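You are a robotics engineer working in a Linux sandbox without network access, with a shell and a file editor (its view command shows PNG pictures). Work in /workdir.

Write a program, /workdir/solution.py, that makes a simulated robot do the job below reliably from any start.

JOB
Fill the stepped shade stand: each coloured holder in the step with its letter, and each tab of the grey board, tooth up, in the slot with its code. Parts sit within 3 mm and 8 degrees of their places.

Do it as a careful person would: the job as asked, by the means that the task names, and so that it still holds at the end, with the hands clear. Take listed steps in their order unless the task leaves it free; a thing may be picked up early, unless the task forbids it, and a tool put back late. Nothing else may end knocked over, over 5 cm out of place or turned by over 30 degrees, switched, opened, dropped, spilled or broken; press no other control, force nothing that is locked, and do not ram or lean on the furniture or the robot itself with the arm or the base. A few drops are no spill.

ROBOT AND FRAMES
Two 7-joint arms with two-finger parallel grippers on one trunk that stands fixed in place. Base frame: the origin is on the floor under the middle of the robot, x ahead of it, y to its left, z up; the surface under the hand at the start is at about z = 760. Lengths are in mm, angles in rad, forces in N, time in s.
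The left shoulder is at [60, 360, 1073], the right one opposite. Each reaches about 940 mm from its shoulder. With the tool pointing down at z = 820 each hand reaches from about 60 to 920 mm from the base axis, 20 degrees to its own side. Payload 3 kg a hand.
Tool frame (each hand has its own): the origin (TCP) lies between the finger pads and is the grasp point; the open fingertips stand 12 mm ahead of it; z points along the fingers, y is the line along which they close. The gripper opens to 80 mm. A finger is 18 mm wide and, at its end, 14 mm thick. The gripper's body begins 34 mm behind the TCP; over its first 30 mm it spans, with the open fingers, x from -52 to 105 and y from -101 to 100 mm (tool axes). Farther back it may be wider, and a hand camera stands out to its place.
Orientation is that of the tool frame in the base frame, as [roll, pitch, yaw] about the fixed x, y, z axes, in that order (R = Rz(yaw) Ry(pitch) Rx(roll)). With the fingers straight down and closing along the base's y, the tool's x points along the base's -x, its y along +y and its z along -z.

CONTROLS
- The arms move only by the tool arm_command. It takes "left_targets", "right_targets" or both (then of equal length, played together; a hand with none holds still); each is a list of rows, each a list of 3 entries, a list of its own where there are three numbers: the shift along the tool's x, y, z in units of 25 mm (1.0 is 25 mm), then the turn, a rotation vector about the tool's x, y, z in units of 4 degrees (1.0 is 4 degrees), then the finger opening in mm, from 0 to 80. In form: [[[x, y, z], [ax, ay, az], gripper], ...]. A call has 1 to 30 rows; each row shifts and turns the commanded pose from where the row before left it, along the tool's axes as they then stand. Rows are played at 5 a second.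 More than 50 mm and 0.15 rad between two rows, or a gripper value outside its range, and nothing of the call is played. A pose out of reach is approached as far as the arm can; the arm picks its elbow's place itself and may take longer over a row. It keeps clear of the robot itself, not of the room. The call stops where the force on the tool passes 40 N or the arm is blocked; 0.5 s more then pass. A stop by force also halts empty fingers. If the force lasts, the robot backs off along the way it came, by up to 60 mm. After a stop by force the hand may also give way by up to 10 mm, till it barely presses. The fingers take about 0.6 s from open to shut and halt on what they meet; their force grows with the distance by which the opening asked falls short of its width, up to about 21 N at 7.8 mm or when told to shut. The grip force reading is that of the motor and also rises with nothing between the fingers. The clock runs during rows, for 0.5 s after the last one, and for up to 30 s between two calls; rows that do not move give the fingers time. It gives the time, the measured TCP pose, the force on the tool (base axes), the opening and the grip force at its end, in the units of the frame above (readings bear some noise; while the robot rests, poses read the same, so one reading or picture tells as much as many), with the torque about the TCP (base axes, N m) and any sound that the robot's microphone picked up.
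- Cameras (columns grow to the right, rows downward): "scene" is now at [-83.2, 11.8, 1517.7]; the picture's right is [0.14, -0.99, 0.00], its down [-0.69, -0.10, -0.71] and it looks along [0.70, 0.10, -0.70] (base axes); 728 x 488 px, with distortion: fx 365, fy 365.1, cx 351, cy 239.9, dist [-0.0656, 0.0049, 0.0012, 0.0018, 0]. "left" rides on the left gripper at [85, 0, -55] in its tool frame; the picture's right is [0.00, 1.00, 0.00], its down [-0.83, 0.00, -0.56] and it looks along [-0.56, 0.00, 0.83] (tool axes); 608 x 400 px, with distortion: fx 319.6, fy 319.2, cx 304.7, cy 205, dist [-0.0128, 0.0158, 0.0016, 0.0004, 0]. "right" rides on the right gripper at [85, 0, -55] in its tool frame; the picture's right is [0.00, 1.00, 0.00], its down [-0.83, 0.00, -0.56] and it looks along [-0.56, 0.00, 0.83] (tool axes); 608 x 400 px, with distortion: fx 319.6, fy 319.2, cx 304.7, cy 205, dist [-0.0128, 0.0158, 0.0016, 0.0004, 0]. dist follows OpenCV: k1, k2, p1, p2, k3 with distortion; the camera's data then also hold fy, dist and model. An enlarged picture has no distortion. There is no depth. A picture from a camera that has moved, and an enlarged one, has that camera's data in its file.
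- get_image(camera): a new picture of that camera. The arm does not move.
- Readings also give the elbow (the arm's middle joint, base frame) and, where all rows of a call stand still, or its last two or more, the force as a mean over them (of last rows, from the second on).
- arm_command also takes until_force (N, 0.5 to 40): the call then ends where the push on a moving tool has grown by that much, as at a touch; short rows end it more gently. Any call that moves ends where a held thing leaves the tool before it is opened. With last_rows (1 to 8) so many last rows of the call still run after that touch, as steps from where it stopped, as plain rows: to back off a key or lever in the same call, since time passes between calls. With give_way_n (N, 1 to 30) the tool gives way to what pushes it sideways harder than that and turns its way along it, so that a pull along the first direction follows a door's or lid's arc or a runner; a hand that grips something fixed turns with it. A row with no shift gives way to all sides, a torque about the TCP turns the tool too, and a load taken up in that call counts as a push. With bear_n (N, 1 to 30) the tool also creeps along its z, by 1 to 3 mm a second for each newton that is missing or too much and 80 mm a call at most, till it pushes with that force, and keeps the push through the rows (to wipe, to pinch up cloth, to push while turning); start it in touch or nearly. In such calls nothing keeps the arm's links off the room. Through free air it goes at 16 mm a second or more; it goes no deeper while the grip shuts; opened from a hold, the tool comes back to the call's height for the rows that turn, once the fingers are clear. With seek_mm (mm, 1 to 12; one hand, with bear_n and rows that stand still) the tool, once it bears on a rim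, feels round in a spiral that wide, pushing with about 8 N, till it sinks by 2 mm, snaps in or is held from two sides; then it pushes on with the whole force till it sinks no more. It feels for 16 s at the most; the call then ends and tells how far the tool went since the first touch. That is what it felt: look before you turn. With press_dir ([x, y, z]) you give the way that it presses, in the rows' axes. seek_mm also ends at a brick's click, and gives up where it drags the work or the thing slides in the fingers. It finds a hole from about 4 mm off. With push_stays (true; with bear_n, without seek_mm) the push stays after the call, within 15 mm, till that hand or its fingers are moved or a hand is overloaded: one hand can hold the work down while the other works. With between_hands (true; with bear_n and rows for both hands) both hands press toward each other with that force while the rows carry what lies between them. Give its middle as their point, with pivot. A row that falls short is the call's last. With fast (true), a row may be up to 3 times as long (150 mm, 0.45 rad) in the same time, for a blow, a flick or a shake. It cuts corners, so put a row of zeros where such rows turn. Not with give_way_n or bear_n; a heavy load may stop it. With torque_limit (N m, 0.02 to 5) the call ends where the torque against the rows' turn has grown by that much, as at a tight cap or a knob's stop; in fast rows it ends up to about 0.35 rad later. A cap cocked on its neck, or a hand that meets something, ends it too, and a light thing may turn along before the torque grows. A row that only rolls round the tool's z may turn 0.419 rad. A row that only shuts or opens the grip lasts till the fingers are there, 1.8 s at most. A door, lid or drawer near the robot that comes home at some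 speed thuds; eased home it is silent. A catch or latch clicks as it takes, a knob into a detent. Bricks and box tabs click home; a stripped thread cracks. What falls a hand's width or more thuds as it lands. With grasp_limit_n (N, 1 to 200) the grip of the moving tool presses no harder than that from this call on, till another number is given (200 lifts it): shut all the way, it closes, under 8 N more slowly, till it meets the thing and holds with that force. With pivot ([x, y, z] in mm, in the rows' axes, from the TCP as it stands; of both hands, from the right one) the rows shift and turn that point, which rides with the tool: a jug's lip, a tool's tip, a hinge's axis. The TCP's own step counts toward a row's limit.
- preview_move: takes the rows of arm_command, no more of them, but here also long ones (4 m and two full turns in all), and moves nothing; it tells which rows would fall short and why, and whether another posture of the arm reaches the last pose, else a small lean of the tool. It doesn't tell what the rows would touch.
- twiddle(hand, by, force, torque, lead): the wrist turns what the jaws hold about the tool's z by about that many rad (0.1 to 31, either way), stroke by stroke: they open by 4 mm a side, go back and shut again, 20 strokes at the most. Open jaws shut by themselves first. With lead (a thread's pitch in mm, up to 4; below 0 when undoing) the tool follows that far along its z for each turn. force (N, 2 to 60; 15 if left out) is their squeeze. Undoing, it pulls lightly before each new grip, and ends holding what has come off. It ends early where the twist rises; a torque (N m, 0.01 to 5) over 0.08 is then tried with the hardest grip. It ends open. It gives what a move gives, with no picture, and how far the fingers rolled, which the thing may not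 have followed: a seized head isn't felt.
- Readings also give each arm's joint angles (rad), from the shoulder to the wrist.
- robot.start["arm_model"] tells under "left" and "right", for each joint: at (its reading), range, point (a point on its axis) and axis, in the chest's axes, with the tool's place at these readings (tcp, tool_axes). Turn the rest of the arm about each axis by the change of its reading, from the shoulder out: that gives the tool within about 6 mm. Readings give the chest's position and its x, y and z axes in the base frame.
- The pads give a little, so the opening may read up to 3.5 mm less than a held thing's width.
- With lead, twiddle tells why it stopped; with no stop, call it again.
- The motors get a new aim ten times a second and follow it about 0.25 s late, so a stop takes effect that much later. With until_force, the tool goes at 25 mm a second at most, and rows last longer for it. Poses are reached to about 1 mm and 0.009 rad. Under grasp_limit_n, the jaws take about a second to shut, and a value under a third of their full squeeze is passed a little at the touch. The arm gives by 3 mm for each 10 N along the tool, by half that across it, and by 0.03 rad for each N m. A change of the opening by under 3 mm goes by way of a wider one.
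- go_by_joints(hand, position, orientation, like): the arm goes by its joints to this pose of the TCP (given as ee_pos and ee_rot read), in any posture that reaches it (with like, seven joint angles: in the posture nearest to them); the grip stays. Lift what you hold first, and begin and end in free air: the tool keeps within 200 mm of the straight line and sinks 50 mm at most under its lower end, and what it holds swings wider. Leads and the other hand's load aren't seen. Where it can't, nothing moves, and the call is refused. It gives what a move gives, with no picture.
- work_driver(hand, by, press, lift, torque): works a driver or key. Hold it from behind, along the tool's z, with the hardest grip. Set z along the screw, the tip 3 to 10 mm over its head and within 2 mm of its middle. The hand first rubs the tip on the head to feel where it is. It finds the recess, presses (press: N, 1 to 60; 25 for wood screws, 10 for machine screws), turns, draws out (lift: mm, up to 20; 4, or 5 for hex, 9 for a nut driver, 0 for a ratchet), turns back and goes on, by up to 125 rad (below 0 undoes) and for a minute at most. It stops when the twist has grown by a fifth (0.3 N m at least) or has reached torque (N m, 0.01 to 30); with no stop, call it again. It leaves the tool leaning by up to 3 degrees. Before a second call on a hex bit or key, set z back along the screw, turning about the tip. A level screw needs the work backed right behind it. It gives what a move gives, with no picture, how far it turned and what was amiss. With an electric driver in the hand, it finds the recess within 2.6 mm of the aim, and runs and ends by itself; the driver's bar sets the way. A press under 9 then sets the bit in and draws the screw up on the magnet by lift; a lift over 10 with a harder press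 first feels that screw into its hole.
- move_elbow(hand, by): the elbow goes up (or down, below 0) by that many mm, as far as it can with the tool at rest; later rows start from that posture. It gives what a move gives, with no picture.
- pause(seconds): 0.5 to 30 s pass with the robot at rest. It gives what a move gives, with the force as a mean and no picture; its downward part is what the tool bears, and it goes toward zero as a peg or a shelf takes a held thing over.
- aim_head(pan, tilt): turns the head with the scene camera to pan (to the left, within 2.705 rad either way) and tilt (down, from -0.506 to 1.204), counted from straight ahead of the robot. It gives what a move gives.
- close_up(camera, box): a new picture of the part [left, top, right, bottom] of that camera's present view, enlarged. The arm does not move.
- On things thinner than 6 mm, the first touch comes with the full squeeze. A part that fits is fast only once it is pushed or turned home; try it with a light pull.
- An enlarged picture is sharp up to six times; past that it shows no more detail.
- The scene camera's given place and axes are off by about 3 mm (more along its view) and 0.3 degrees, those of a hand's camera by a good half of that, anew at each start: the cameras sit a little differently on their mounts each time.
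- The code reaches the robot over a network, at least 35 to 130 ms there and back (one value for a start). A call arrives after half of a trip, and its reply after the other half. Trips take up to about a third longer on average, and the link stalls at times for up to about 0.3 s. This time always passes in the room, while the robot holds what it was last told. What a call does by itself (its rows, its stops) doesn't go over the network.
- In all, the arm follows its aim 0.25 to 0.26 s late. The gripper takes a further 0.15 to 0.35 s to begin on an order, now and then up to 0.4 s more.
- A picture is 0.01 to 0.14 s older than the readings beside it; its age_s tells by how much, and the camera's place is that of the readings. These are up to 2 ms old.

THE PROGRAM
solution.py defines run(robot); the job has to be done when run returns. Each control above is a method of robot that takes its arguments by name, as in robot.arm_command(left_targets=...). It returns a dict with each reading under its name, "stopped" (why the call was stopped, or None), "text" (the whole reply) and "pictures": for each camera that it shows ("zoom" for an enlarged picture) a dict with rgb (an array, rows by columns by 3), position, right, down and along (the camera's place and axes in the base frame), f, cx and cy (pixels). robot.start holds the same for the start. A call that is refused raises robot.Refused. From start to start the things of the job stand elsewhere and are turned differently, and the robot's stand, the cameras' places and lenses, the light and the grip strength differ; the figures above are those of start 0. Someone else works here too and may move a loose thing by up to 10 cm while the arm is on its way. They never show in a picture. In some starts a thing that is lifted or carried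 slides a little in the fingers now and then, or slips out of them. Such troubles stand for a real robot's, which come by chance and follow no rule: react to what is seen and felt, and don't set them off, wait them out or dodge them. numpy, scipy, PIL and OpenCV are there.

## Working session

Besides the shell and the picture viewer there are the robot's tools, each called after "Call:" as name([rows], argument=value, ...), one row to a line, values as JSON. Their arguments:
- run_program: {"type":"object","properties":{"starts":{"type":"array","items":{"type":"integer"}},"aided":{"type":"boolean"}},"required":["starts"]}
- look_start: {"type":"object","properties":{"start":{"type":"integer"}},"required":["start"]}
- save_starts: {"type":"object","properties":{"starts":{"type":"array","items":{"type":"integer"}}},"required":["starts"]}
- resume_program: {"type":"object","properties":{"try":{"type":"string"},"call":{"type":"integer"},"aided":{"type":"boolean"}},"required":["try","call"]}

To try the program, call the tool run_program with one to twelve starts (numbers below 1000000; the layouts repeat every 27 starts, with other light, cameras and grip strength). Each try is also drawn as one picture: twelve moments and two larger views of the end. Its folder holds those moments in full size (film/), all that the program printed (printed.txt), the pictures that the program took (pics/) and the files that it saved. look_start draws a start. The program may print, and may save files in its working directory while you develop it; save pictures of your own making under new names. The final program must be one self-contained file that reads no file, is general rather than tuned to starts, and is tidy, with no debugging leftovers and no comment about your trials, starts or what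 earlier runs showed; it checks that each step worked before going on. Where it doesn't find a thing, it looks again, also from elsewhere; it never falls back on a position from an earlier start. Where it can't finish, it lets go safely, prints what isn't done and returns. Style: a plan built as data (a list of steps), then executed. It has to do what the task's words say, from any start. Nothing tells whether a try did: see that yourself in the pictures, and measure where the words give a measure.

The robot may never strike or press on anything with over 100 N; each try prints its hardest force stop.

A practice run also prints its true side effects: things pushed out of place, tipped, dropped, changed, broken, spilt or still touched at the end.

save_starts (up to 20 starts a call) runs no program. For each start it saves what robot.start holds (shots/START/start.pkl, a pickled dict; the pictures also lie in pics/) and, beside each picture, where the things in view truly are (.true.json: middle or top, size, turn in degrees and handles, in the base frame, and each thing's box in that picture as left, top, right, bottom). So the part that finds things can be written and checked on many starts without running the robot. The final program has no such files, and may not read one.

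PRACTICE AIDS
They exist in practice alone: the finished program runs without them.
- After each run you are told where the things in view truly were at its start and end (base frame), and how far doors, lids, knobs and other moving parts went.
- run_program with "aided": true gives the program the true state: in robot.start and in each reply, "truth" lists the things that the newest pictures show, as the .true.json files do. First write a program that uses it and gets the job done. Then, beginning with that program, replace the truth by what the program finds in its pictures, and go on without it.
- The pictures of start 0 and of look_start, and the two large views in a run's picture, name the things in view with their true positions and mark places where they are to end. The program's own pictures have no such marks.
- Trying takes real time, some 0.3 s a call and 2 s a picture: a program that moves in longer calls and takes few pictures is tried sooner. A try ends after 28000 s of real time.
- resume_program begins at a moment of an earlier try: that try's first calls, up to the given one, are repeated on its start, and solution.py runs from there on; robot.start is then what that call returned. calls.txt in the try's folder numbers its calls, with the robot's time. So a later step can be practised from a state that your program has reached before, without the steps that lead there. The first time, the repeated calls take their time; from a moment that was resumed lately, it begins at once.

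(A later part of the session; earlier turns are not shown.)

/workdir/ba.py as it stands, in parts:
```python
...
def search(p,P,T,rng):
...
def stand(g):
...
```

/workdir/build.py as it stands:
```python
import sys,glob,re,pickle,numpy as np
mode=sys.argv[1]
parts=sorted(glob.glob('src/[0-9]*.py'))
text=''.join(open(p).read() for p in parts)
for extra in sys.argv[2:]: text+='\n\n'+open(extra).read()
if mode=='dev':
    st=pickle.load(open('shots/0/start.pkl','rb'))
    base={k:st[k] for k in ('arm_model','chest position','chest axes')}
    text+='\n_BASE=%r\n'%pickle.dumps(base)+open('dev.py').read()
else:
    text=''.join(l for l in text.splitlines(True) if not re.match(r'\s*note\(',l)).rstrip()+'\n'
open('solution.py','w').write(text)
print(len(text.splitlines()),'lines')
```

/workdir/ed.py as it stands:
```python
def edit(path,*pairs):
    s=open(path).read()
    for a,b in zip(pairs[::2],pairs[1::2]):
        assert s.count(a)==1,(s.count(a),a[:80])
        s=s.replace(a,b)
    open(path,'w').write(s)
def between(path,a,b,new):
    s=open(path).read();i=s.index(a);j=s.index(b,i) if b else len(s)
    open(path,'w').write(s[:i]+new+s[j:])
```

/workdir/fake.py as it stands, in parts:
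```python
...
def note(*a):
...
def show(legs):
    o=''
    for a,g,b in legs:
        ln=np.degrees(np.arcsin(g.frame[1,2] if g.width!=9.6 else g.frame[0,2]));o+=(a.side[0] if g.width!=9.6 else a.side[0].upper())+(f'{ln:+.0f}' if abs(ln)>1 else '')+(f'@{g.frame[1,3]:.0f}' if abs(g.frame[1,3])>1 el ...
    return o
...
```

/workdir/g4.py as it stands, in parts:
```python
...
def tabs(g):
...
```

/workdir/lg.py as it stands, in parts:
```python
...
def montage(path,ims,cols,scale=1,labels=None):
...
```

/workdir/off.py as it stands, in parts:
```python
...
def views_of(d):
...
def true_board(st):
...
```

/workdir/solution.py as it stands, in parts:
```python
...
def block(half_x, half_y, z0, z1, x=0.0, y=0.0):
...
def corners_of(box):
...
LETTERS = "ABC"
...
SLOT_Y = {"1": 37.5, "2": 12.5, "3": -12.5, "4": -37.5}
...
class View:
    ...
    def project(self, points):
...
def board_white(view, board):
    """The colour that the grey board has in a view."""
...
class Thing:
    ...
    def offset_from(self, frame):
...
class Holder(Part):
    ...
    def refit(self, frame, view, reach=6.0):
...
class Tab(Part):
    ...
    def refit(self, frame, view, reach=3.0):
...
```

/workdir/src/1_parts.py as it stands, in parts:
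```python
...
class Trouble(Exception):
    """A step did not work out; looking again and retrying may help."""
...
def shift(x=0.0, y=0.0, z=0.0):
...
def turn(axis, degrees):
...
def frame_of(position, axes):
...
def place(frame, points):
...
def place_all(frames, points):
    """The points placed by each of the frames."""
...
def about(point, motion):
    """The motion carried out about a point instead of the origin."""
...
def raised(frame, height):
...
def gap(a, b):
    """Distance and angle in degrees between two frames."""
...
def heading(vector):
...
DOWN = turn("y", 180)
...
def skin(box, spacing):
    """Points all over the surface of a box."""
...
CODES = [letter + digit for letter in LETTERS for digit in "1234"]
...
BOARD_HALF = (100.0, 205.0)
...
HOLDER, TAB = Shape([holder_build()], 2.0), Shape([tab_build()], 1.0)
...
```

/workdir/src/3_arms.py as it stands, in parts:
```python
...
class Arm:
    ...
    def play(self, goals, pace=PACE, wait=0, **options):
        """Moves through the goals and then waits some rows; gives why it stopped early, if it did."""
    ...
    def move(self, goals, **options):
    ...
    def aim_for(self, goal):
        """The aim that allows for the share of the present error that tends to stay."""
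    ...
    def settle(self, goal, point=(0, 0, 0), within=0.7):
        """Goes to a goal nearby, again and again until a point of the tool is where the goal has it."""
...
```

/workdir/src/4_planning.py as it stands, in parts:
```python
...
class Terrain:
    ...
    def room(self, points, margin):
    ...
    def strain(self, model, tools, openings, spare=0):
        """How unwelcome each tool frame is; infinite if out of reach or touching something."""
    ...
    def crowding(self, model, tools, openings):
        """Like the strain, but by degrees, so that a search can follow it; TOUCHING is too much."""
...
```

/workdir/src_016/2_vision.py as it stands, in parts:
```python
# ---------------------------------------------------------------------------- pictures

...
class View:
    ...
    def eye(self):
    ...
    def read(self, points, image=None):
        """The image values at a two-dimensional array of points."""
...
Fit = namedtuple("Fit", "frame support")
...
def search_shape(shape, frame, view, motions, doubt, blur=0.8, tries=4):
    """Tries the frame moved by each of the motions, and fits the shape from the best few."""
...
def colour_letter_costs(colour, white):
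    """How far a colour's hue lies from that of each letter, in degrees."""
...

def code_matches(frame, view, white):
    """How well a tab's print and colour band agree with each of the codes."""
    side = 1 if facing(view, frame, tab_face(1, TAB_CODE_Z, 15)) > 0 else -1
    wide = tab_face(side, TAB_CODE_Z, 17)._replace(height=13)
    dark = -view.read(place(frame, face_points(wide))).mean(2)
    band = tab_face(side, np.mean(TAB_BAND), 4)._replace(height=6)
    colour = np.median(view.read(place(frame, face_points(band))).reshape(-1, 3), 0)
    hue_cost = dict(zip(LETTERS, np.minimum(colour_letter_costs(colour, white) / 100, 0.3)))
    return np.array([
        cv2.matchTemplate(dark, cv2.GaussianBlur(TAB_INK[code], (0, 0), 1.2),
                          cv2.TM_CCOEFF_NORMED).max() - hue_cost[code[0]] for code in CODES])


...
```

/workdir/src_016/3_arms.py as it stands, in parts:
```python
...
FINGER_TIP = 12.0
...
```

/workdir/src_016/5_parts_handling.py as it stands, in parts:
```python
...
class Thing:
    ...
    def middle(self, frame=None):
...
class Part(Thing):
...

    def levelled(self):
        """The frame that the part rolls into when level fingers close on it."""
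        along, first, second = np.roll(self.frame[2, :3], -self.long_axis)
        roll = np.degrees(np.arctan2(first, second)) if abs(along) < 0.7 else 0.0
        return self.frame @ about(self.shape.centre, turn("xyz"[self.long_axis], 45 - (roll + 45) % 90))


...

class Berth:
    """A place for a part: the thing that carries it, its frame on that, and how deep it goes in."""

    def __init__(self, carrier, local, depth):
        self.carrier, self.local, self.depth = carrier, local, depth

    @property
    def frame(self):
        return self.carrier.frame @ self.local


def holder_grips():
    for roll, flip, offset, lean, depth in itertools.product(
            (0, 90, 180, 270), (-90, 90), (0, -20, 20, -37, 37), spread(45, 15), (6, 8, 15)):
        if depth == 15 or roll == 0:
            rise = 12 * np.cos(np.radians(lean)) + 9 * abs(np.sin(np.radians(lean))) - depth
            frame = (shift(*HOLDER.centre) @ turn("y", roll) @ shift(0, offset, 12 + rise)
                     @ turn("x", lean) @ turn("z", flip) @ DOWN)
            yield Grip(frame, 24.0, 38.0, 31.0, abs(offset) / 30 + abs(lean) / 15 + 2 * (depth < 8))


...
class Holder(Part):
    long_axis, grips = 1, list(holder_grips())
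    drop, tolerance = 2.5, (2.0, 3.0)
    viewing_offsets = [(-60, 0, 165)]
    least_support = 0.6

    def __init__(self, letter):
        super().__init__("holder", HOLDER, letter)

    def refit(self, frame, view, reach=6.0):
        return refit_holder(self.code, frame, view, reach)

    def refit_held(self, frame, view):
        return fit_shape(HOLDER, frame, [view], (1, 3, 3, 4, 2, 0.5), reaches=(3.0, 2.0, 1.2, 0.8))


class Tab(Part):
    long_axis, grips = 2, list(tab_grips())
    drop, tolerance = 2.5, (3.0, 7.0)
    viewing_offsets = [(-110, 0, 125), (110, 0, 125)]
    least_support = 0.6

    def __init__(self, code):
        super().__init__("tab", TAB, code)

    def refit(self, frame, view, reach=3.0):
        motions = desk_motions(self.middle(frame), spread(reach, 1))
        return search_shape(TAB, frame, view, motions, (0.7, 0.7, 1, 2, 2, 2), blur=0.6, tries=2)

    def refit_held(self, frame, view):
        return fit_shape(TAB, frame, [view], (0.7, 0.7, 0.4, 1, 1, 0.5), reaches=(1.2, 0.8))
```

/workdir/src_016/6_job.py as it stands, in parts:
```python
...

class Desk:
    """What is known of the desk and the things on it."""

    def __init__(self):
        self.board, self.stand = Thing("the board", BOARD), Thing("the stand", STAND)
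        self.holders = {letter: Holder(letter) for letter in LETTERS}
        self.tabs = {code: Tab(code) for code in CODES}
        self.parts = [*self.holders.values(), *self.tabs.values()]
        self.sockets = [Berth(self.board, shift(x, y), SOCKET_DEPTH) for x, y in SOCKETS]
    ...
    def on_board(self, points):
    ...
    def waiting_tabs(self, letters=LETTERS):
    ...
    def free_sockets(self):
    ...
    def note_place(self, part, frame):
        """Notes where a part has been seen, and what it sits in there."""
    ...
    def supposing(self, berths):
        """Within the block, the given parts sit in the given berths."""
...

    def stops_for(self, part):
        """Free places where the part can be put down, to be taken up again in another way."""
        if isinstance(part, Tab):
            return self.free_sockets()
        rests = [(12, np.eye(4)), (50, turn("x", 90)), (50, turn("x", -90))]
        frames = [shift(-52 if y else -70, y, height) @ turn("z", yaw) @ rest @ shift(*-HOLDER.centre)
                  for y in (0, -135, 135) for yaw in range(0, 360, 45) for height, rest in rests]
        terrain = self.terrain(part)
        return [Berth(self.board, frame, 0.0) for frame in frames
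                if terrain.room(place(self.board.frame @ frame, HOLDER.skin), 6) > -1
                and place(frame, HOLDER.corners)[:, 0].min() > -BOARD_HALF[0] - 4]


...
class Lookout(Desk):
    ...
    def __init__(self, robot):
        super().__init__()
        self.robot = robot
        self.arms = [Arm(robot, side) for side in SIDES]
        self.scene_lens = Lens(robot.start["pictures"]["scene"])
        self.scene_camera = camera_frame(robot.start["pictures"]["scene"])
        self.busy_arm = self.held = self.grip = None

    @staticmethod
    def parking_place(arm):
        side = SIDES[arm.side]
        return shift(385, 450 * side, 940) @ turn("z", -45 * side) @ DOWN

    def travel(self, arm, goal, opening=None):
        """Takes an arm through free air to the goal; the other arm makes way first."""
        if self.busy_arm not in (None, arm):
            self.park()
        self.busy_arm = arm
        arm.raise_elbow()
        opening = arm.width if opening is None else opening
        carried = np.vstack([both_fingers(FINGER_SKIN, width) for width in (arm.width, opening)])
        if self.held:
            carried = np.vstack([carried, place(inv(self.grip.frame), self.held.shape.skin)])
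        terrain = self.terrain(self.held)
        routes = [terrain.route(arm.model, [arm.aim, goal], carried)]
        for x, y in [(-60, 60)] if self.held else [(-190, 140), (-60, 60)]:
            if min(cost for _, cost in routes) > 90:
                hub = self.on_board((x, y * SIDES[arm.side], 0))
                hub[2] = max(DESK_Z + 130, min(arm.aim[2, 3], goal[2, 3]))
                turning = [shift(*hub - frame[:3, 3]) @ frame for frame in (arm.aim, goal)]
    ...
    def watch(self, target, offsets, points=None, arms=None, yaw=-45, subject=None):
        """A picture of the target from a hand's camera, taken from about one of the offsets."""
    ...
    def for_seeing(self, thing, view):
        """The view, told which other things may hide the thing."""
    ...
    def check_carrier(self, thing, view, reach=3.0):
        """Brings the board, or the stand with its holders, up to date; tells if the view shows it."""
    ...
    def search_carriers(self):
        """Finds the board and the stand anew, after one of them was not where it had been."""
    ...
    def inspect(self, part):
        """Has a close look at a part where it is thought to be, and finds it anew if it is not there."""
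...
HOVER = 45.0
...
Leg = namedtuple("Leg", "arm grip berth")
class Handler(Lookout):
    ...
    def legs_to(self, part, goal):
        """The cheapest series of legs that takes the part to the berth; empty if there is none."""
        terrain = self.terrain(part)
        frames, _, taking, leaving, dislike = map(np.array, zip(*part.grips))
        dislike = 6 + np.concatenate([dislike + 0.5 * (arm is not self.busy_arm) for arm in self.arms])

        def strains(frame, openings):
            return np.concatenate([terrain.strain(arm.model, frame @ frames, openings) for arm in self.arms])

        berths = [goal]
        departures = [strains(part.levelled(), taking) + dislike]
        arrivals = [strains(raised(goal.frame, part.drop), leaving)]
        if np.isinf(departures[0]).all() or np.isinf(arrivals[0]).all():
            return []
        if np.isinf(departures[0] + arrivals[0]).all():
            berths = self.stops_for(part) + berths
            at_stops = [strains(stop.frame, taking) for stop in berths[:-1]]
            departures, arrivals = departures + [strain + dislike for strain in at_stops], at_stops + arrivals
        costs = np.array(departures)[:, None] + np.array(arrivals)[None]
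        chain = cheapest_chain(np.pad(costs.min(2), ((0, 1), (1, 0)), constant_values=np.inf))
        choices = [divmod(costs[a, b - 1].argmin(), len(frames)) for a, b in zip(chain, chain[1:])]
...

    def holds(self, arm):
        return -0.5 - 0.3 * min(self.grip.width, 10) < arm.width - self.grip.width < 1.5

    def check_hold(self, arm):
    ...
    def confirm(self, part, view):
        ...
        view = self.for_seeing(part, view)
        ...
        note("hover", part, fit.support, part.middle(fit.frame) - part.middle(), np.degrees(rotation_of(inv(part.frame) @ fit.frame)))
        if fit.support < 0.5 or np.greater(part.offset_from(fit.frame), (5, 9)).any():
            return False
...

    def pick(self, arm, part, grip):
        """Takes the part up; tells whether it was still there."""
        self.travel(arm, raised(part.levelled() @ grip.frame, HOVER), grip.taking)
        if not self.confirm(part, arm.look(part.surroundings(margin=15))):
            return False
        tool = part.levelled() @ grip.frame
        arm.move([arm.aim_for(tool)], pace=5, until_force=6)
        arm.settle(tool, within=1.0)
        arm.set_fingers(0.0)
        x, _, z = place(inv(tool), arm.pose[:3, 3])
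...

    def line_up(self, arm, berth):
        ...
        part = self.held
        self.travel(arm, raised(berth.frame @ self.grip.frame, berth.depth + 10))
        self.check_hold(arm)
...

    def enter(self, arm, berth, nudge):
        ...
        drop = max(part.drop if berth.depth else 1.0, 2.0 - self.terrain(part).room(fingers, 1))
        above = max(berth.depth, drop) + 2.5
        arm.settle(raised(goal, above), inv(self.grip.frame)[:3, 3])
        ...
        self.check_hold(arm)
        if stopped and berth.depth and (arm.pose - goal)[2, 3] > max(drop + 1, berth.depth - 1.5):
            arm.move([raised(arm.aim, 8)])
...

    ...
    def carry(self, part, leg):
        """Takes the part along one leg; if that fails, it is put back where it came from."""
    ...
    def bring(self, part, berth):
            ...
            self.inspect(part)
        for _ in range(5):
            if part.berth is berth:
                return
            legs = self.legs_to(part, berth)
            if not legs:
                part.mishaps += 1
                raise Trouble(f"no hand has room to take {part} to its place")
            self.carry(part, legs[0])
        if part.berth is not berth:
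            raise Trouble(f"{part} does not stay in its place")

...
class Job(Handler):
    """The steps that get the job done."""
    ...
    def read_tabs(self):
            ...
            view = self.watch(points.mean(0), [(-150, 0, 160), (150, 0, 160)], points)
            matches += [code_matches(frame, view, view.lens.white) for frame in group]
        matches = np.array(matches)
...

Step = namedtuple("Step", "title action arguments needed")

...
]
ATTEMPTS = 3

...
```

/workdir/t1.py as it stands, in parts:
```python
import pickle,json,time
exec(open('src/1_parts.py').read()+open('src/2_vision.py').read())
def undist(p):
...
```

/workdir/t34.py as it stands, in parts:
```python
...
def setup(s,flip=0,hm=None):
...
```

```bash
cd /workdir && export OMP_NUM_THREADS=1 && python3 - <<'E'
from ed import *
P='src/5_parts_handling.py'
between(P,'    def levelled(self):','class Berth:','''    def lies(self):
        return abs(self.frame[2, self.long_axis]) < 0.7

    def levelled(self):
        """The frame that the part rolls into when level fingers close on it."""
        _, first, second = np.roll(self.frame[2, :3], -self.long_axis)
        roll = np.degrees(np.arctan2(first, second)) if self.lies() else 0.0
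        return self.frame @ about(self.shape.centre, turn("xyz"[self.long_axis], 45 - (roll + 45) % 90))

    def spine(self):
        """The frame in the middle of a lying part that has y along the part and x level."""
        along = self.frame[:3, self.long_axis]
        level = turn("z", heading(along) - 90)[:3, 0]
        return frame_of(self.middle(), [level, along, np.cross(level, along)])

    def breadth(self):
        """How wide the lying part is for level fingers."""
        return float(self.widths @ abs(inv(self.levelled()) @ self.spine())[:3, 0])

    def makeshift_tools(self, choices, flip):
        """Tool frames in the spine's frame, and finger openings, for rows of choices.

        A row holds: how far along the part (a share), how far aside, how much too high, and by
        how many degrees the hand is skewed, leans along the part and rolls over it.
        """
        along, aside, high, skew, _, roll = choices.T
        breadth, slant = self.breadth(), abs(np.tan(np.radians(skew)))
        tools = np.tile(np.eye(4), (len(choices), 1, 1))
        tools[:, :3, :3] = Rotation.from_euler("ZXY", choices[:, 3:], degrees=True).as_matrix()
        tools = tools @ turn("z", flip) @ DOWN
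        x, y, z = tools[:, 2, :3].T
        tips = FINGER_TIP * z - 9 * abs(x) + breadth / 2 * abs(y) + np.maximum(0, -aside * y)
        tools[:, :2, 3] = aside[:, None] * tools[:, :2, 1]
        tools[:, 1, 3] += along * (self.grippable - (breadth / 2 + 4) * slant - abs(aside) / 5)
        tools[:, 2, 3] = high - self.grip_depth - tips
        return tools, breadth * np.hypot(1, slant) + 18 * slant + 2 * abs(aside) + abs(roll) / 4 + 10


# A way to hold a part: the tool's frame in the part's, the part's width there, the finger
# openings for taking and for leaving it, and how much it is disliked. slack leads from that
# frame to the one before the fingers close, if they are to draw the part straight.
Grip = namedtuple("Grip", "frame width taking leaving cost slack", defaults=[np.eye(4)])


''')
edit(P,'(0, -20, 20, -37, 37)','(0, -20, 20, -37, 37)',
'''    drop, tolerance = 2.5, (2.0, 3.0)
    viewing_offsets = [(-60, 0, 165)]
    least_support = 0.6
''','''    drop, safe_entry, tolerance = 2.5, 1.5, (2.0, 3.0)
    viewing_offsets = [(-60, 0, 165)]
    least_support = 0.6
    widths, grippable, grip_depth = np.array([24.0, 100.0, 24.0]), 45.0, 3.0
    leeway = [(-1, 1), (-23, 23), (0, 8), (-45, 45), (-50, 50), (-25, 25)]
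    dislikes = np.array([1, 1 / 15, 1 / 4, 1 / 10, 1 / 30, 1 / 6])
''',
'''    drop, tolerance = 2.5, (3.0, 7.0)
    viewing_offsets = [(-110, 0, 125), (110, 0, 125)]
    least_support = 0.6
''','''    drop, safe_entry, tolerance = 2.5, 6.0, (3.0, 7.0)
    viewing_offsets = [(-110, 0, 125), (110, 0, 125)]
    least_support = 0.68
    widths, grippable, grip_depth = np.array([3.0, 9.6, 57.0]), 22.0, 4.0
    leeway = [(-1, 0.5), (-23, 23), (0, 3), (-50, 50), (-35, 35), (-0.5, 0.5)]
    dislikes = np.array([1, 1 / 15, 1 / 4, 1 / 20, 1 / 10, 0])
''',
'''        return search_shape(TAB, frame, view, motions, (0.7, 0.7, 1, 2, 2, 2), blur=0.6, tries=2)
''','''        fit = search_shape(TAB, frame, view, motions, (0.7, 0.7, 1, 2, 2, 2), blur=0.6, tries=2)
        match = code_matches(fit.frame, view)[CODES.index(self.code)]
        return Fit(fit.frame, (fit.support + match) / 2)
''')
edit('src/2_vision.py','def code_matches(frame, view, white):','def code_matches(frame, view):','colour_letter_costs(colour, white) / 100','colour_letter_costs(colour, view.lens.white) / 100')
P='src/6_job.py'
between(P,'    def stops_for(self, part):','# ------','''    def open_spots(self, part, rests):
        """Free places on the front of the board, for the part turned in each of the given ways."""
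        terrain, spots = self.terrain(part), []
        for (x, y), yaw, rest in itertools.product(OPEN_SPOTS, range(0, 360, 45), rests):
            turned = turn("z", yaw) @ rest @ shift(*-part.shape.centre)
            frame = shift(x, y, -place(turned, part.shape.corners)[:, 2].min()) @ turned
            points = place(frame, part.shape.skin)
            if terrain.room(self.on_board(points), 6) > -1 and points[:, 0].min() > -BOARD_HALF[0] - 4:
                spots.append(Berth(self.board, frame, 0.0))
        return spots

    def stops_for(self, part):
        """Free places where the part can be put down, to be taken up again in another way."""
        if isinstance(part, Tab):
            return self.free_sockets()
        return self.open_spots(part, [turn("x", pitch) for pitch in (0, 90, -90)])


''')
edit(P,'class Desk:','OPEN_SPOTS = [(-70, 0), (-52, -135), (-52, 135)]\n\n\nclass Desk:',
'code_matches(frame, view, view.lens.white)','code_matches(frame, view)',
'''        frames, _, taking, leaving, dislike = map(np.array, zip(*part.grips))
''','''        frames, _, taking, leaving, dislike, _ = map(np.array, zip(*part.grips))
        dislike = dislike + np.random.default_rng(part.mishaps).random(len(frames)) * min(part.mishaps, 3)
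''',
'''    def holds(self, arm):
        return -0.5 - 0.3 * min(self.grip.width, 10) < arm.width - self.grip.width < 1.5
''','''    def makeshift_grip(self, part):
        """The arm and grip that best fit the little room round a lying part, if any does."""
        terrain, spine, found = self.terrain(part), part.spine(), []
        in_spine = inv(spine) @ part.levelled()
        straight = np.array([1, 0, 1, 0, 1, 0])

        def cost(choices, arm, flip):
            tools, openings = part.makeshift_tools(choices.T, flip)
            swung = spine @ tools @ inv(part.makeshift_tools(choices.T * straight, flip)[0]) @ in_spine
            knocks = terrain.room(place_all(swung, part.shape.skin[::5]), 1) < -10
            return (terrain.crowding(arm.model, spine @ tools, openings) + part.dislikes @ abs(choices)
                    + 5 * knocks + TOUCHING * np.maximum(0, np.ceil(openings - 80)))

        for arm, flip in itertools.product(self.arms, (-90, 90)):
            best = differential_evolution(cost, part.leeway, (arm, flip), maxiter=24, popsize=25, seed=part.mishaps,
                                          polish=False, vectorized=True, updating="deferred")
            note("makeshift", part, arm.side, flip, best.fun, best.x)
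            (tool, held), (taking, _) = part.makeshift_tools(best.x * [np.ones(6), straight], flip)
            grip = Grip(inv(in_spine) @ held, part.breadth(), taking, part.breadth() + 16, best.fun, inv(held) @ tool)
            found += [(arm, grip)] * (best.fun < TOUCHING)
        return min(found, key=lambda pair: pair[1].cost, default=(None, None))

    def makeshift_legs(self, part, goal):
        """Legs that first take a part out of a tight spot and lay it down in the open."""
        arm, grip = self.makeshift_grip(part)
        spots = self.open_spots(part, [inv(part.spine()) @ part.levelled() @ shift(*part.shape.centre)])
        if arm and spots:
            tools = np.array([raised(spot.frame, 3) @ grip.frame for spot in spots])
            strains = self.terrain(part).strain(arm.model, tools, [grip.leaving] * len(spots))
            for k in strains.argsort()[:np.isfinite(strains).sum()]:
                with self.supposing({part: spots[k]}):
                    onward = self.legs_to(part, goal)
                if onward:
                    return [Leg(arm, grip, spots[k])] + onward
        return []

    def make_room(self, part):
        """Moves the nearest tab that can be moved to a socket farther from the part; tells if one was."""
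        def distance(place_or_tab):
            return norm((place_or_tab.frame[:3, 3] - part.middle())[:2])

        for tab in sorted((tab for tab in self.waiting_tabs() if tab.berth), key=distance):
            for socket in sorted(self.free_sockets(), key=distance, reverse=True):
                if distance(tab) < min(130, distance(socket) - 30):
                    legs = self.legs_to(tab, socket)
                    if len(legs) == 1:
                        self.carry(tab, legs[0])
                        return True
        return False

    def holds(self, arm):
        skew = gap(np.eye(4), self.grip.slack)[1]
        return -0.5 - 0.3 * min(self.grip.width, 10) < arm.width - self.grip.width < 1.5 + skew / 3
''',
'if fit.support < 0.5 or np.greater','if fit.support < 0.4 or np.greater',
'''        self.travel(arm, raised(part.levelled() @ grip.frame, HOVER), grip.taking)
''','''        self.travel(arm, raised(part.levelled() @ grip.frame @ grip.slack, HOVER), grip.taking)
''',
'''        tool = part.levelled() @ grip.frame
        arm.move([arm.aim_for(tool)], pace=5, until_force=6)
        arm.settle(tool, within=1.0)
''','''        tool = part.levelled() @ grip.frame @ grip.slack
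        self.reach_down(arm, tool, to_ground=isinstance(part, Tab) and part.lies())
''',
'''    def pick(self, arm, part, grip):
''','''    @staticmethod
    def reach_down(arm, tool, to_ground):
        """Lowers the open fingers to the tool frame, or on to the ground just under it."""
        near = raised(tool, 2.0 * to_ground)
        arm.move([arm.aim_for(near)], pace=5, until_force=5)
        if gap(arm.pose, near)[0] > 4 or arm.force[2] > 4:
            raise Trouble("something is in the way of the fingers")
        arm.settle(near, within=1.0)
        if to_ground:
            arm.play([raised(arm.aim, -4.5)], pace=0.7, until_force=2)
            note("ground", (arm.pose - tool)[:3, 3], arm.force)

    def pick(self, arm, part, grip):
''',
'raised(berth.frame @ self.grip.frame, berth.depth + 10)','raised(berth.frame @ self.grip.frame, berth.depth + 10 if berth.depth else 22)',
'above = max(berth.depth, drop) + 2.5','above = max(berth.depth, drop) + (2.5 if berth.depth else 16)',
'max(drop + 1, berth.depth - 1.5)','max(drop + 1, berth.depth - part.safe_entry)',
'''        for _ in range(5):
            if part.berth is berth:
                return
            legs = self.legs_to(part, berth)
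            if not legs:
                part.mishaps += 1
                raise Trouble(f"no hand has room to take {part} to its place")
            self.carry(part, legs[0])
''','''        for _ in range(10):
            if part.berth is berth:
                return
            loose = part.berth is None and part.lies()
            legs = self.legs_to(part, berth) or loose and self.makeshift_legs(part, berth)
            if legs:
                self.carry(part, legs[0])
            elif not (loose and self.make_room(part)):
                part.mishaps += 1
                raise Trouble(f"no hand has room to take {part} to its place")
''')
E
cat > t40.py <<'E'
exec(open('t34.py').read().split("if __name__=='__main__':\n    S=")[0])
VERB=True
for s in map(int,sys.argv[2:]):
    j=setup(s,hm=None if sys.argv[1]=='st' else sys.argv[1]);h=j.holders['A']
    if s==9:
        h=min(j.holders.values(),key=lambda h:-h.middle()[0])
        for o in j.holders.values():
            if o is not h: j.note_place(o,j.homes[o].frame)
    t=time.time();legs=j.makeshift_legs(h,j.homes[h]);print(s,show(legs),[l.berth.local[:3,3] for l in legs],round(time.time()-t),flush=True)
E
sed -i 's/    for a,g,b in legs:/    for a,g,b in legs:/' fake.py; timeout 570 python3 t40.py st 6 7 18 26 9
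```

```text
     makeshift holder A left -90 69.4 [0.4, -4.9, 7.6, 9.9, -30.8, -22.4]Traceback (most recent call last):
  File "/workdir/t40.py", line 9, in <module>
    t=time.time();legs=j.makeshift_legs(h,j.homes[h]);print(s,show(legs),[l.berth.local[:3,3] for l in legs],round(time.time()-t),flush=True)
                       ~~~~~~~~~~~~~~~~^^^^^^^^^^^^^^
  File "<string>", line 1589, in makeshift_legs
  File "<string>", line 1584, in makeshift_grip
TypeError: can't multiply sequence by non-int of type 'numpy.bool'
```

```bash
cd /workdir && export OMP_NUM_THREADS=1 && python3 - <<'E'
from ed import *
edit('src/6_job.py','''            grip = Grip(inv(in_spine) @ held, part.breadth(), taking, part.breadth() + 16, best.fun, inv(held) @ tool)
            found += [(arm, grip)] * (best.fun < TOUCHING)
''','''            if best.fun < TOUCHING:
                found.append((arm, Grip(inv(in_spine) @ held, part.breadth(), taking, part.breadth() + 16,
                                        best.fun, inv(held) @ tool)))
''')
E
timeout 570 python3 t40.py st 6 7 18 26 9
```

```text
     makeshift holder A left -90 69.4 [0.4, -4.9, 7.6, 9.9, -30.8, -22.4]
     makeshift holder A left 90 71.8 [0.1, 16.9, 5.8, 19.1, -36.9, -13.3]
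     makeshift holder A right -90 9.5 [0.6, -3.1, 2.2, 44.1, -2.9, -2.7]
     makeshift holder A right 90 7.5 [-0.8, 20.8, 0.6, 3.4, -12.7, -7.4]
6 r-13@-38l [array([ -52., -135.,    0.]), array([-6.,  0., 10.])] 29
     makeshift holder A left -90 401.9 [0.7, -3.6, 0.6, -4.9, -5.2, 0.9]
     makeshift holder A left 90 401.4 [0.7, 0.6, 0.2, 1.2, -13.7, 0.4]
     makeshift holder A right -90 7.5 [-1.0, 1.9, 7.4, -10.8, 11.3, 10.4]
     makeshift holder A right 90 6.0 [-1.0, 0.7, 7.4, -10.6, 3.9, 11.7]
7 r+4@-44r [array([-70.,  -0.,   0.]), array([-6.,  0., 10.])] 25
     makeshift holder A left -90 401.3 [-0.4, -2.1, 1.3, 0.0, 8.3, -0.9]
     makeshift holder A left 90 400.8 [-0.1, 0.3, 1.5, -1.5, 2.4, 0.6]
     makeshift holder A right -90 7.6 [-0.3, -12.9, 1.4, -26.7, 39.1, -5.7]
     makeshift holder A right 90 10.9 [-1.0, 9.4, 7.5, -16.3, 30.4, -15.4]
18 r+39@-15r@-20 [array([ -52., -135.,    0.]), array([-6.,  0., 10.])] 22
     makeshift holder A left -90 5.3 [-0.9, -2.9, 1.2, 10.1, 49.1, 1.4]
     makeshift holder A left 90 7.3 [-1.0, 1.7, 7.9, 0.1, 33.6, 7.5]
     makeshift holder A right -90 6.6 [0.1, -2.1, 1.2, -23.8, 7.1, -0.2]
     makeshift holder A right 90 4.9 [0.1, 6.5, 1.2, -23.8, 4.7, 0.9]
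26 r+5@4r [array([-52., 135.,   0.]), array([-6.,  0., 10.])] 36
     makeshift holder C left -90 144.4 [1.0, -15.7, 2.5, 1.7, -29.1, -2.6]
     makeshift holder C left 90 137.0 [1.0, -2.2, 7.9, 44.0, -49.7, -18.3]
     makeshift holder C right -90 79.9 [-1.0, -19.1, 1.1, -3.5, 1.2, -0.5]
     makeshift holder C right 90 81.6 [-1.0, 22.3, 2.9, -1.1, 2.4, -4.0]
9  [] 34
```

```bash
cd /workdir && export OMP_NUM_THREADS=1 && python3 - <<'E'
from ed import *
P='src/6_job.py'
between(P,'Step = namedtuple(','ATTEMPTS = 3','''    def check_work(self):
        """Looks over the filled stand, and more closely at each part that is in doubt."""
        view = self.watch(self.stand.middle() + (0, 0, 40), [(-130, 0, 160)],
                          place(self.stand.frame, corners_of(block(50, 60, 10, 100, 32))))
        if not self.check_carrier(self.stand, view, reach=6):
            self.search_carriers()
        for tab in filter(self.at_home, self.tabs.values()):
            fit = tab.refit(tab.frame, self.for_seeing(tab, view))
            note("check", tab, fit.support, np.array(tab.offset_from(fit.frame)))
            if fit.support < tab.least_support or np.greater(tab.offset_from(fit.frame), tab.tolerance).any():
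                self.inspect(self.holders[tab.code[0]])
                self.inspect(tab)


Step = namedtuple("Step", "title action arguments needed")

SEATING = [Step(f"seat holder {letter}", Job.seat_holder, (letter,), False) for letter in LETTERS]
FILLING = {letter: [Step(f"put a tab into holder {letter}", Job.insert_tab, (letter,), False)] * len(SLOT_Y)
           for letter in LETTERS}

# The rows are filled from the front, since a full row keeps the hand from the one before it.
# A step that is already done costs nothing, so the repeats only catch up on what is missing.
PLAN = [
    Step("clear the view", Job.clear_view, (), True),
    Step("find the stand", Job.find_board, (), True),
    Step("map the desk", Job.map_desk, (), True),
    Step("calibrate the hand cameras", Job.calibrate_cameras, (), True),
    Step("read the tabs", Job.read_tabs, (), True),
    *[Step(f"find holder {letter}", Job.find_holder, (letter,), False) for letter in LETTERS],
    *SEATING,
    *FILLING["A"],
    *SEATING,
    Step("free the tabs that would be boxed in", Job.free_tabs, (), False),
    *FILLING["B"],
    *FILLING["C"],
    Step("check the work", Job.check_work, (), False),
    *SEATING,
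    *FILLING["A"], *FILLING["B"], *FILLING["C"],
    Step("clear the hands", Job.park, (), False),
]
''')
edit(P,'''                        break


    def check_work''','''                        break

    def check_work''')
E
python3 build.py dev && python3 -m pyflakes solution.py 2>/dev/null | head; cat > t41.py <<'E'
# combined tab support on logged inspect views
exec(open('off.py').read())
import re
for d in sys.argv[1:]:
    st,lens,V=views_of(d);N=open(d+'/notes.txt').read();out=[]
    B=true_board(st)
    for v in V['left'][15:19]+V['right'][15:19]:
        w=board_white(v,B)
        if w is not None: v.lens.white=w
    for m in re.finditer(r'\[(\d+) t\S+\] inspect tab (\w\d) (\S+)',N):
        v=V['all'].get(int(m[1]));c=v.frame[:3,3]+0
        ray=inv(v.frame);T=[t for t in v.truth if t['name']=='sample tab']
        t=min(T,key=lambda t:norm(v.project(np.array(t['centre']))-[304,200]))
        f=Tab(m[2]).refit(shift(*t['centre'])@shift(0,0,-28.5),v)
        out.append(f"{m[2]}:{m[3]}/{f.support:.2f}")
    print(d,*out)
E
python3 t41.py runs/015_start1*
```

```text
1971 lines
runs/015_start100 A4:0.99/0.82 A1:0.98/0.86 A3:0.97/0.83 A2:0.93/0.80 B3:0.99/0.56 B1:0.97/0.84 B4:0.99/0.81 B2:0.98/0.79 C1:0.98/0.84 C2:1.0/0.82 C3:0.99/0.82 C4:1.0/0.79
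runs/015_start105 A4:0.42/-0.09 A1:0.97/0.84 A2:0.95/0.84 A3:0.83/0.49 A3:0.88/0.21 A3:0.55/0.29 C1:0.99/0.73 B3:0.99/0.80 B1:0.99/0.85 B2:0.96/0.78 B4:0.98/0.79 C1:1.0/0.84 C2:1.0/0.82 C3:0.99/0.83 C4:0.99/0.81
runs/015_start110 A4:1.0/0.83 A3:0.97/0.84 A1:0.99/0.86 A2:0.69/0.21 B3:0.97/0.79 B1:0.98/0.85 B2:0.97/0.77 B4:0.99/0.74 C1:0.98/0.80 C1:0.99/0.84 C2:1.0/0.82 C3:0.99/0.84 C4:0.99/0.83
runs/015_start116 A4:0.99/0.82 A1:0.99/0.86 A2:0.95/0.81 A3:0.95/0.84 B3:0.95/0.81 B1:0.96/0.85 B4:0.97/0.78 B2:0.99/0.80 C1:0.99/0.83 C2:0.98/0.81 C4:0.99/0.84 C3:1.0/0.27
```

```bash
cd /workdir && export OMP_NUM_THREADS=1 && cat > t42.py <<'E'
exec(open('off.py').read())
import re
ims=[]
for d,code in (('runs/015_start100','B3'),('runs/015_start116','C3')):
    st,lens,V=views_of(d);N=open(d+'/notes.txt').read()
    m=re.search(r'\[(\d+) t\S+\] inspect tab '+code,N);v=V['all'][int(m[1])]
    T=[t for t in v.truth if t['name']=='sample tab'];T=sorted(T,key=lambda t:norm(v.project(np.array(t['centre']))-[304,200]))
    for t in T[:3]:
        f=Tab(code).refit(shift(*t['centre'])@shift(0,0,-28.5),v);print(t['centre'],v.project(np.array(t['centre'])),f.support,code_matches(f.frame,v))
    ims.append(v.rgb)
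lg.montage('v/a.png',ims,2,.8)
E
python3 t42.py
```

```text
[678.0, -52.0, 825.0] [320.02 166.15] 0.5982796295925423 [ 0.03  0.06  0.03  0.03  0.36  0.4   0.38  0.41 -0.03 -0.01 -0.03 -0.01]
[640.0, -53.0, 814.0] [ 384.03 -109.67] -0.0013716221 [-0.26 -0.27 -0.28 -0.24  0.02  0.01 -0.    0.04 -0.15 -0.15 -0.16 -0.19]
[640.0, -77.0, 814.0] [ 201.2  -157.65] 0.026393564 [-0.25 -0.23 -0.22 -0.17  0.02  0.03  0.05  0.01 -0.12 -0.13 -0.1  -0.14]
[715.0, -103.0, 836.0] [302.06 165.2 ] 0.2681455098538904 [-0.18 -0.12 -0.12 -0.05 -0.06 -0.02 -0.02  0.15 -0.19 -0.17 -0.16 -0.01]
[716.0, -78.0, 836.0] [480.95 170.93] 0.7389717274052756 [0.2  0.39 0.32 0.2  0.25 0.46 0.38 0.25 0.59 0.78 0.7  0.57]
[716.0, -128.0, 836.0] [122.94 170.28] 0.7540707661424364 [0.23 0.17 0.25 0.39 0.29 0.27 0.34 0.45 0.61 0.58 0.66 0.79]
```

View /workdir/v/a.png

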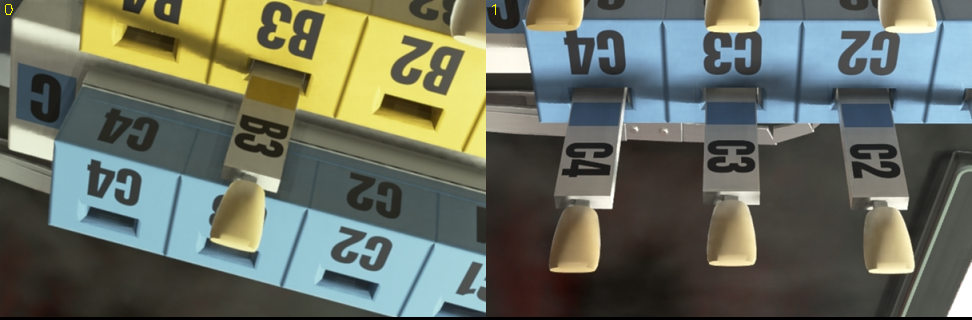

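Call:
run_program(starts=[33,34,45,53], aided=true)

```text
start 33: the program ran to its end; ended at 804 s after 364 calls; force stops 0; side effects: none; picture: runs/017_start33/film.png
truly, at the start (base frame, mm): sample tab middle [698.0, 152.0, 794.0], turned -90.0 degrees; sample tab middle [750.0, 186.0, 794.0], turned -90.0 degrees; sample tab middle [698.0, -98.0, 794.0], turned -90.0 degrees; sample tab middle [750.0, -132.0, 794.0], turned -90.0 degrees; tab holder middle [720.0, -238.0, 775.0], turned -113.0 degrees; sample tab middle [698.0, -166.0, 794.0], turned -90.0 degrees; sample tab middle [750.0, 118.0, 794.0], turned -90.0 degrees; sample tab middle [750.0, -166.0, 794.0], turned -90.0 degrees; sample tab middle [698.0, 186.0, 794.0], turned -90.0 degrees; tab holder middle [673.0, 295.0, 772.0], turned 23.0 degrees; sample tab middle [750.0, -98.0, 794.0], turned -90.0 degrees; sample tab middle [698.0, -132.0, 794.0], turned -90.0 degrees; sample tab middle [698.0, 118.0, 794.0], turned -90.0 degrees; sample tab middle [750.0, 152.0, 794.0], turned -90.0 degrees; tab holder middle [602.0, -19.0, 778.0], turned -179.0 degrees; pink flask lid middle [738.0, -343.0, 975.0], turned -90.0 degrees
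truly, at the end (base frame, mm): sample tab middle [690.0, 48.0, 814.0], turned -90.0 degrees; sample tab middle [690.0, 23.0, 814.0], turned -90.0 degrees; sample tab middle [690.0, -3.0, 814.0], turned -90.0 degrees; sample tab middle [690.0, -27.0, 814.0], turned -90.0 degrees; tab holder middle [684.0, 10.0, 788.0], turned -90.0 degrees; sample tab middle [728.0, 47.0, 825.0], turned -90.0 degrees; sample tab middle [728.0, 22.0, 825.0], turned -90.0 degrees; sample tab middle [728.0, -3.0, 825.0], turned -90.0 degrees; sample tab middle [728.0, -28.0, 825.0], turned -89.0 degrees; tab holder middle [722.0, 10.0, 799.0], turned -90.0 degrees; sample tab middle [766.0, 47.0, 836.0], turned -90.0 degrees; sample tab middle [766.0, 22.0, 836.0], turned -90.0 degrees; sample tab middle [766.0, -3.0, 836.0], turned -90.0 degrees; sample tab middle [766.0, -28.0, 836.0], turned -90.0 degrees; tab holder middle [760.0, 10.0, 810.0], turned -90.0 degrees; pink flask lid middle [738.0, -343.0, 975.0], turned -90.0 degrees
truly, parts that move: lamp head turns from 0 (shut) to 35 (open) degrees: -0 at the start, -0 to -0 on the way, -0 at the end; lamp button slides from 0 (shut) to 3 (open) mm: -0 at the start, -0 to -0 on the way, -0 at the end; powder jar lid turns from 0 (shut) to 170 (open) degrees: 128 at the start, 128 to 128 on the way, 128 at the end; tweezers slide lock slides from 0 (shut) to 80 (open) mm: 0 at the start, 0 to 0 on the way, 0 at the end
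All holders and tabs are in their places.

start 34: the program ran to its end; ended at 960 s after 462 calls; force stops 0; side effects: none; picture: runs/017_start34/film.png
truly, at the start (base frame, mm): sample tab middle [748.0, 52.0, 794.0], turned -90.0 degrees; sample tab middle [800.0, 86.0, 794.0], turned -90.0 degrees; sample tab middle [748.0, -198.0, 794.0], turned -90.0 degrees; sample tab middle [800.0, -232.0, 794.0], turned -90.0 degrees; tab holder middle [779.0, -326.0, 772.0], turned 179.0 degrees; sample tab middle [748.0, -266.0, 794.0], turned -90.0 degrees; sample tab middle [800.0, 18.0, 794.0], turned -90.0 degrees; sample tab middle [800.0, -266.0, 794.0], turned -90.0 degrees; sample tab middle [748.0, 86.0, 794.0], turned -90.0 degrees; tab holder middle [661.0, 75.0, 778.0], turned 177.0 degrees; sample tab middle [800.0, -198.0, 794.0], turned -90.0 degrees; sample tab middle [748.0, -232.0, 794.0], turned -90.0 degrees; sample tab middle [748.0, 18.0, 794.0], turned -90.0 degrees; sample tab middle [800.0, 52.0, 794.0], turned -90.0 degrees; tab holder middle [741.0, 183.0, 772.0], turned 104.0 degrees; lamp head middle [823.0, 340.0, 1257.0], turned to -0.0 degrees (shut 0.0, open 35.0)
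truly, at the end (base frame, mm): sample tab middle [740.0, -53.0, 814.0], turned -91.0 degrees; sample tab middle [740.0, -78.0, 814.0], turned -91.0 degrees; sample tab middle [740.0, -103.0, 814.0], turned -90.0 degrees; sample tab middle [740.0, -128.0, 814.0], turned -90.0 degrees; tab holder middle [734.0, -90.0, 788.0], turned -90.0 degrees; sample tab middle [778.0, -53.0, 825.0], turned -90.0 degrees; sample tab middle [778.0, -78.0, 825.0], turned -90.0 degrees; sample tab middle [778.0, -103.0, 825.0], turned -90.0 degrees; sample tab middle [778.0, -128.0, 825.0], turned -90.0 degrees; tab holder middle [772.0, -90.0, 799.0], turned -90.0 degrees; sample tab middle [816.0, -52.0, 836.0], turned -90.0 degrees; sample tab middle [816.0, -77.0, 836.0], turned -90.0 degrees; sample tab middle [817.0, -102.0, 836.0], turned -90.0 degrees; sample tab middle [817.0, -128.0, 836.0], turned -90.0 degrees; tab holder middle [810.0, -90.0, 810.0], turned -90.0 degrees; pink flask lid middle [788.0, -443.0, 975.0], turned -90.0 degrees
truly, parts that move: lamp head turns from 0 (shut) to 35 (open) degrees: -0 at the start, -0 to -0 on the way, -0 at the end; powder jar lid turns from 0 (shut) to 170 (open) degrees: 128 at the start, 128 to 128 on the way, 128 at the end; tweezers slide lock slides from 0 (shut) to 80 (open) mm: 0 at the start, 0 to 0 on the way, 0 at the end
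holder C: something is in the way of the fingers
All holders and tabs are in their places.

start 45: the program ran to its end; ended at 858 s after 400 calls; force stops 0; side effects: none; picture: runs/017_start45/film.png
truly, at the start (base frame, mm): sample tab middle [698.0, 202.0, 794.0], turned -90.0 degrees; sample tab middle [750.0, 236.0, 794.0], turned -90.0 degrees; sample tab middle [698.0, -48.0, 794.0], turned -90.0 degrees; sample tab middle [750.0, -82.0, 794.0], turned -90.0 degrees; tab holder middle [607.0, 70.0, 778.0], turned -45.0 degrees; sample tab middle [698.0, -116.0, 794.0], turned -90.0 degrees; sample tab middle [750.0, 168.0, 794.0], turned -90.0 degrees; sample tab middle [750.0, -116.0, 794.0], turned -90.0 degrees; sample tab middle [698.0, 236.0, 794.0], turned -90.0 degrees; tab holder middle [594.0, 254.0, 778.0], turned -116.0 degrees; sample tab middle [750.0, -48.0, 794.0], turned -90.0 degrees; sample tab middle [698.0, -82.0, 794.0], turned -90.0 degrees; sample tab middle [698.0, 168.0, 794.0], turned -90.0 degrees; sample tab middle [750.0, 202.0, 794.0], turned -90.0 degrees; tab holder middle [847.0, -322.0, 772.0], turned -56.0 degrees; pink flask lid middle [738.0, -293.0, 975.0], turned -90.0 degrees
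truly, at the end (base frame, mm): sample tab middle [690.0, 97.0, 814.0], turned -90.0 degrees; sample tab middle [690.0, 72.0, 814.0], turned -90.0 degrees; sample tab middle [690.0, 47.0, 814.0], turned -90.0 degrees; sample tab middle [690.0, 22.0, 814.0], turned -90.0 degrees; tab holder middle [684.0, 60.0, 788.0], turned -90.0 degrees; sample tab middle [728.0, 97.0, 825.0], turned -90.0 degrees; sample tab middle [728.0, 72.0, 825.0], turned -90.0 degrees; sample tab middle [728.0, 47.0, 825.0], turned -90.0 degrees; sample tab middle [728.0, 22.0, 825.0], turned -91.0 degrees; tab holder middle [722.0, 60.0, 799.0], turned -90.0 degrees; sample tab middle [766.0, 98.0, 836.0], turned -90.0 degrees; sample tab middle [766.0, 72.0, 836.0], turned -90.0 degrees; sample tab middle [766.0, 47.0, 836.0], turned -90.0 degrees; sample tab middle [766.0, 22.0, 836.0], turned -90.0 degrees; tab holder middle [760.0, 60.0, 810.0], turned -90.0 degrees; pink flask lid middle [738.0, -293.0, 975.0], turned -90.0 degrees
truly, parts that move: lamp head turns from 0 (shut) to 35 (open) degrees: -0 at the start, -0 to -0 on the way, -0 at the end; lamp button slides from 0 (shut) to 3 (open) mm: -0 at the start, -0 to -0 on the way, -0 at the end; powder jar lid turns from 0 (shut) to 170 (open) degrees: 128 at the start, 128 to 128 on the way, 128 at the end; tweezers slide lock slides from 0 (shut) to 80 (open) mm: 0 at the start, 0 to 0 on the way, 0 at the end
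holder C: the stand is nowhere to be seen
All holders and tabs are in their places.

start 53: the program ran to its end; ended at 786 s after 350 calls; force stops 0; side effects: none; picture: runs/017_start53/film.png
truly, at the start (base frame, mm): sample tab middle [698.0, 152.0, 794.0], turned -90.0 degrees; sample tab middle [750.0, 186.0, 794.0], turned -90.0 degrees; sample tab middle [698.0, -98.0, 794.0], turned -90.0 degrees; sample tab middle [750.0, -132.0, 794.0], turned -90.0 degrees; tab holder middle [722.0, -253.0, 772.0], turned 163.0 degrees; sample tab middle [698.0, -166.0, 794.0], turned -90.0 degrees; sample tab middle [750.0, 118.0, 794.0], turned -90.0 degrees; sample tab middle [750.0, -166.0, 794.0], turned -90.0 degrees; sample tab middle [698.0, 186.0, 794.0], turned -90.0 degrees; tab holder middle [769.0, 308.0, 772.0], turned 94.0 degrees; sample tab middle [750.0, -98.0, 794.0], turned -90.0 degrees; sample tab middle [698.0, -132.0, 794.0], turned -90.0 degrees; sample tab middle [698.0, 118.0, 794.0], turned -90.0 degrees; sample tab middle [750.0, 152.0, 794.0], turned -90.0 degrees; tab holder middle [615.0, 10.0, 778.0], turned -90.0 degrees; lamp head middle [773.0, 440.0, 1257.0], turned to -0.0 degrees (shut 0.0, open 35.0)
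truly, at the end (base frame, mm): sample tab middle [690.0, 48.0, 814.0], turned -90.0 degrees; sample tab middle [690.0, 23.0, 814.0], turned -90.0 degrees; sample tab middle [690.0, -2.0, 814.0], turned -90.0 degrees; sample tab middle [690.0, -27.0, 814.0], turned -90.0 degrees; tab holder middle [684.0, 10.0, 788.0], turned -90.0 degrees; sample tab middle [728.0, 47.0, 825.0], turned -90.0 degrees; sample tab middle [728.0, 23.0, 825.0], turned -90.0 degrees; sample tab middle [728.0, -2.0, 825.0], turned -90.0 degrees; sample tab middle [728.0, -27.0, 825.0], turned -90.0 degrees; tab holder middle [722.0, 10.0, 799.0], turned -90.0 degrees; sample tab middle [766.0, 48.0, 836.0], turned -90.0 degrees; sample tab middle [766.0, 23.0, 836.0], turned -90.0 degrees; sample tab middle [766.0, -3.0, 836.0], turned -90.0 degrees; sample tab middle [766.0, -27.0, 836.0], turned -90.0 degrees; tab holder middle [760.0, 10.0, 810.0], turned -90.0 degrees; pink flask lid middle [738.0, -343.0, 975.0], turned -90.0 degrees
truly, parts that move: lamp head turns from 0 (shut) to 35 (open) degrees: -0 at the start, -0 to -0 on the way, -0 at the end; powder jar lid turns from 0 (shut) to 170 (open) degrees: 128 at the start, 128 to 128 on the way, 128 at the end; tweezers slide lock slides from 0 (shut) to 80 (open) mm: 0 at the start, 0 to 0 on the way, 0 at the end
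All holders and tabs are in their places.
```

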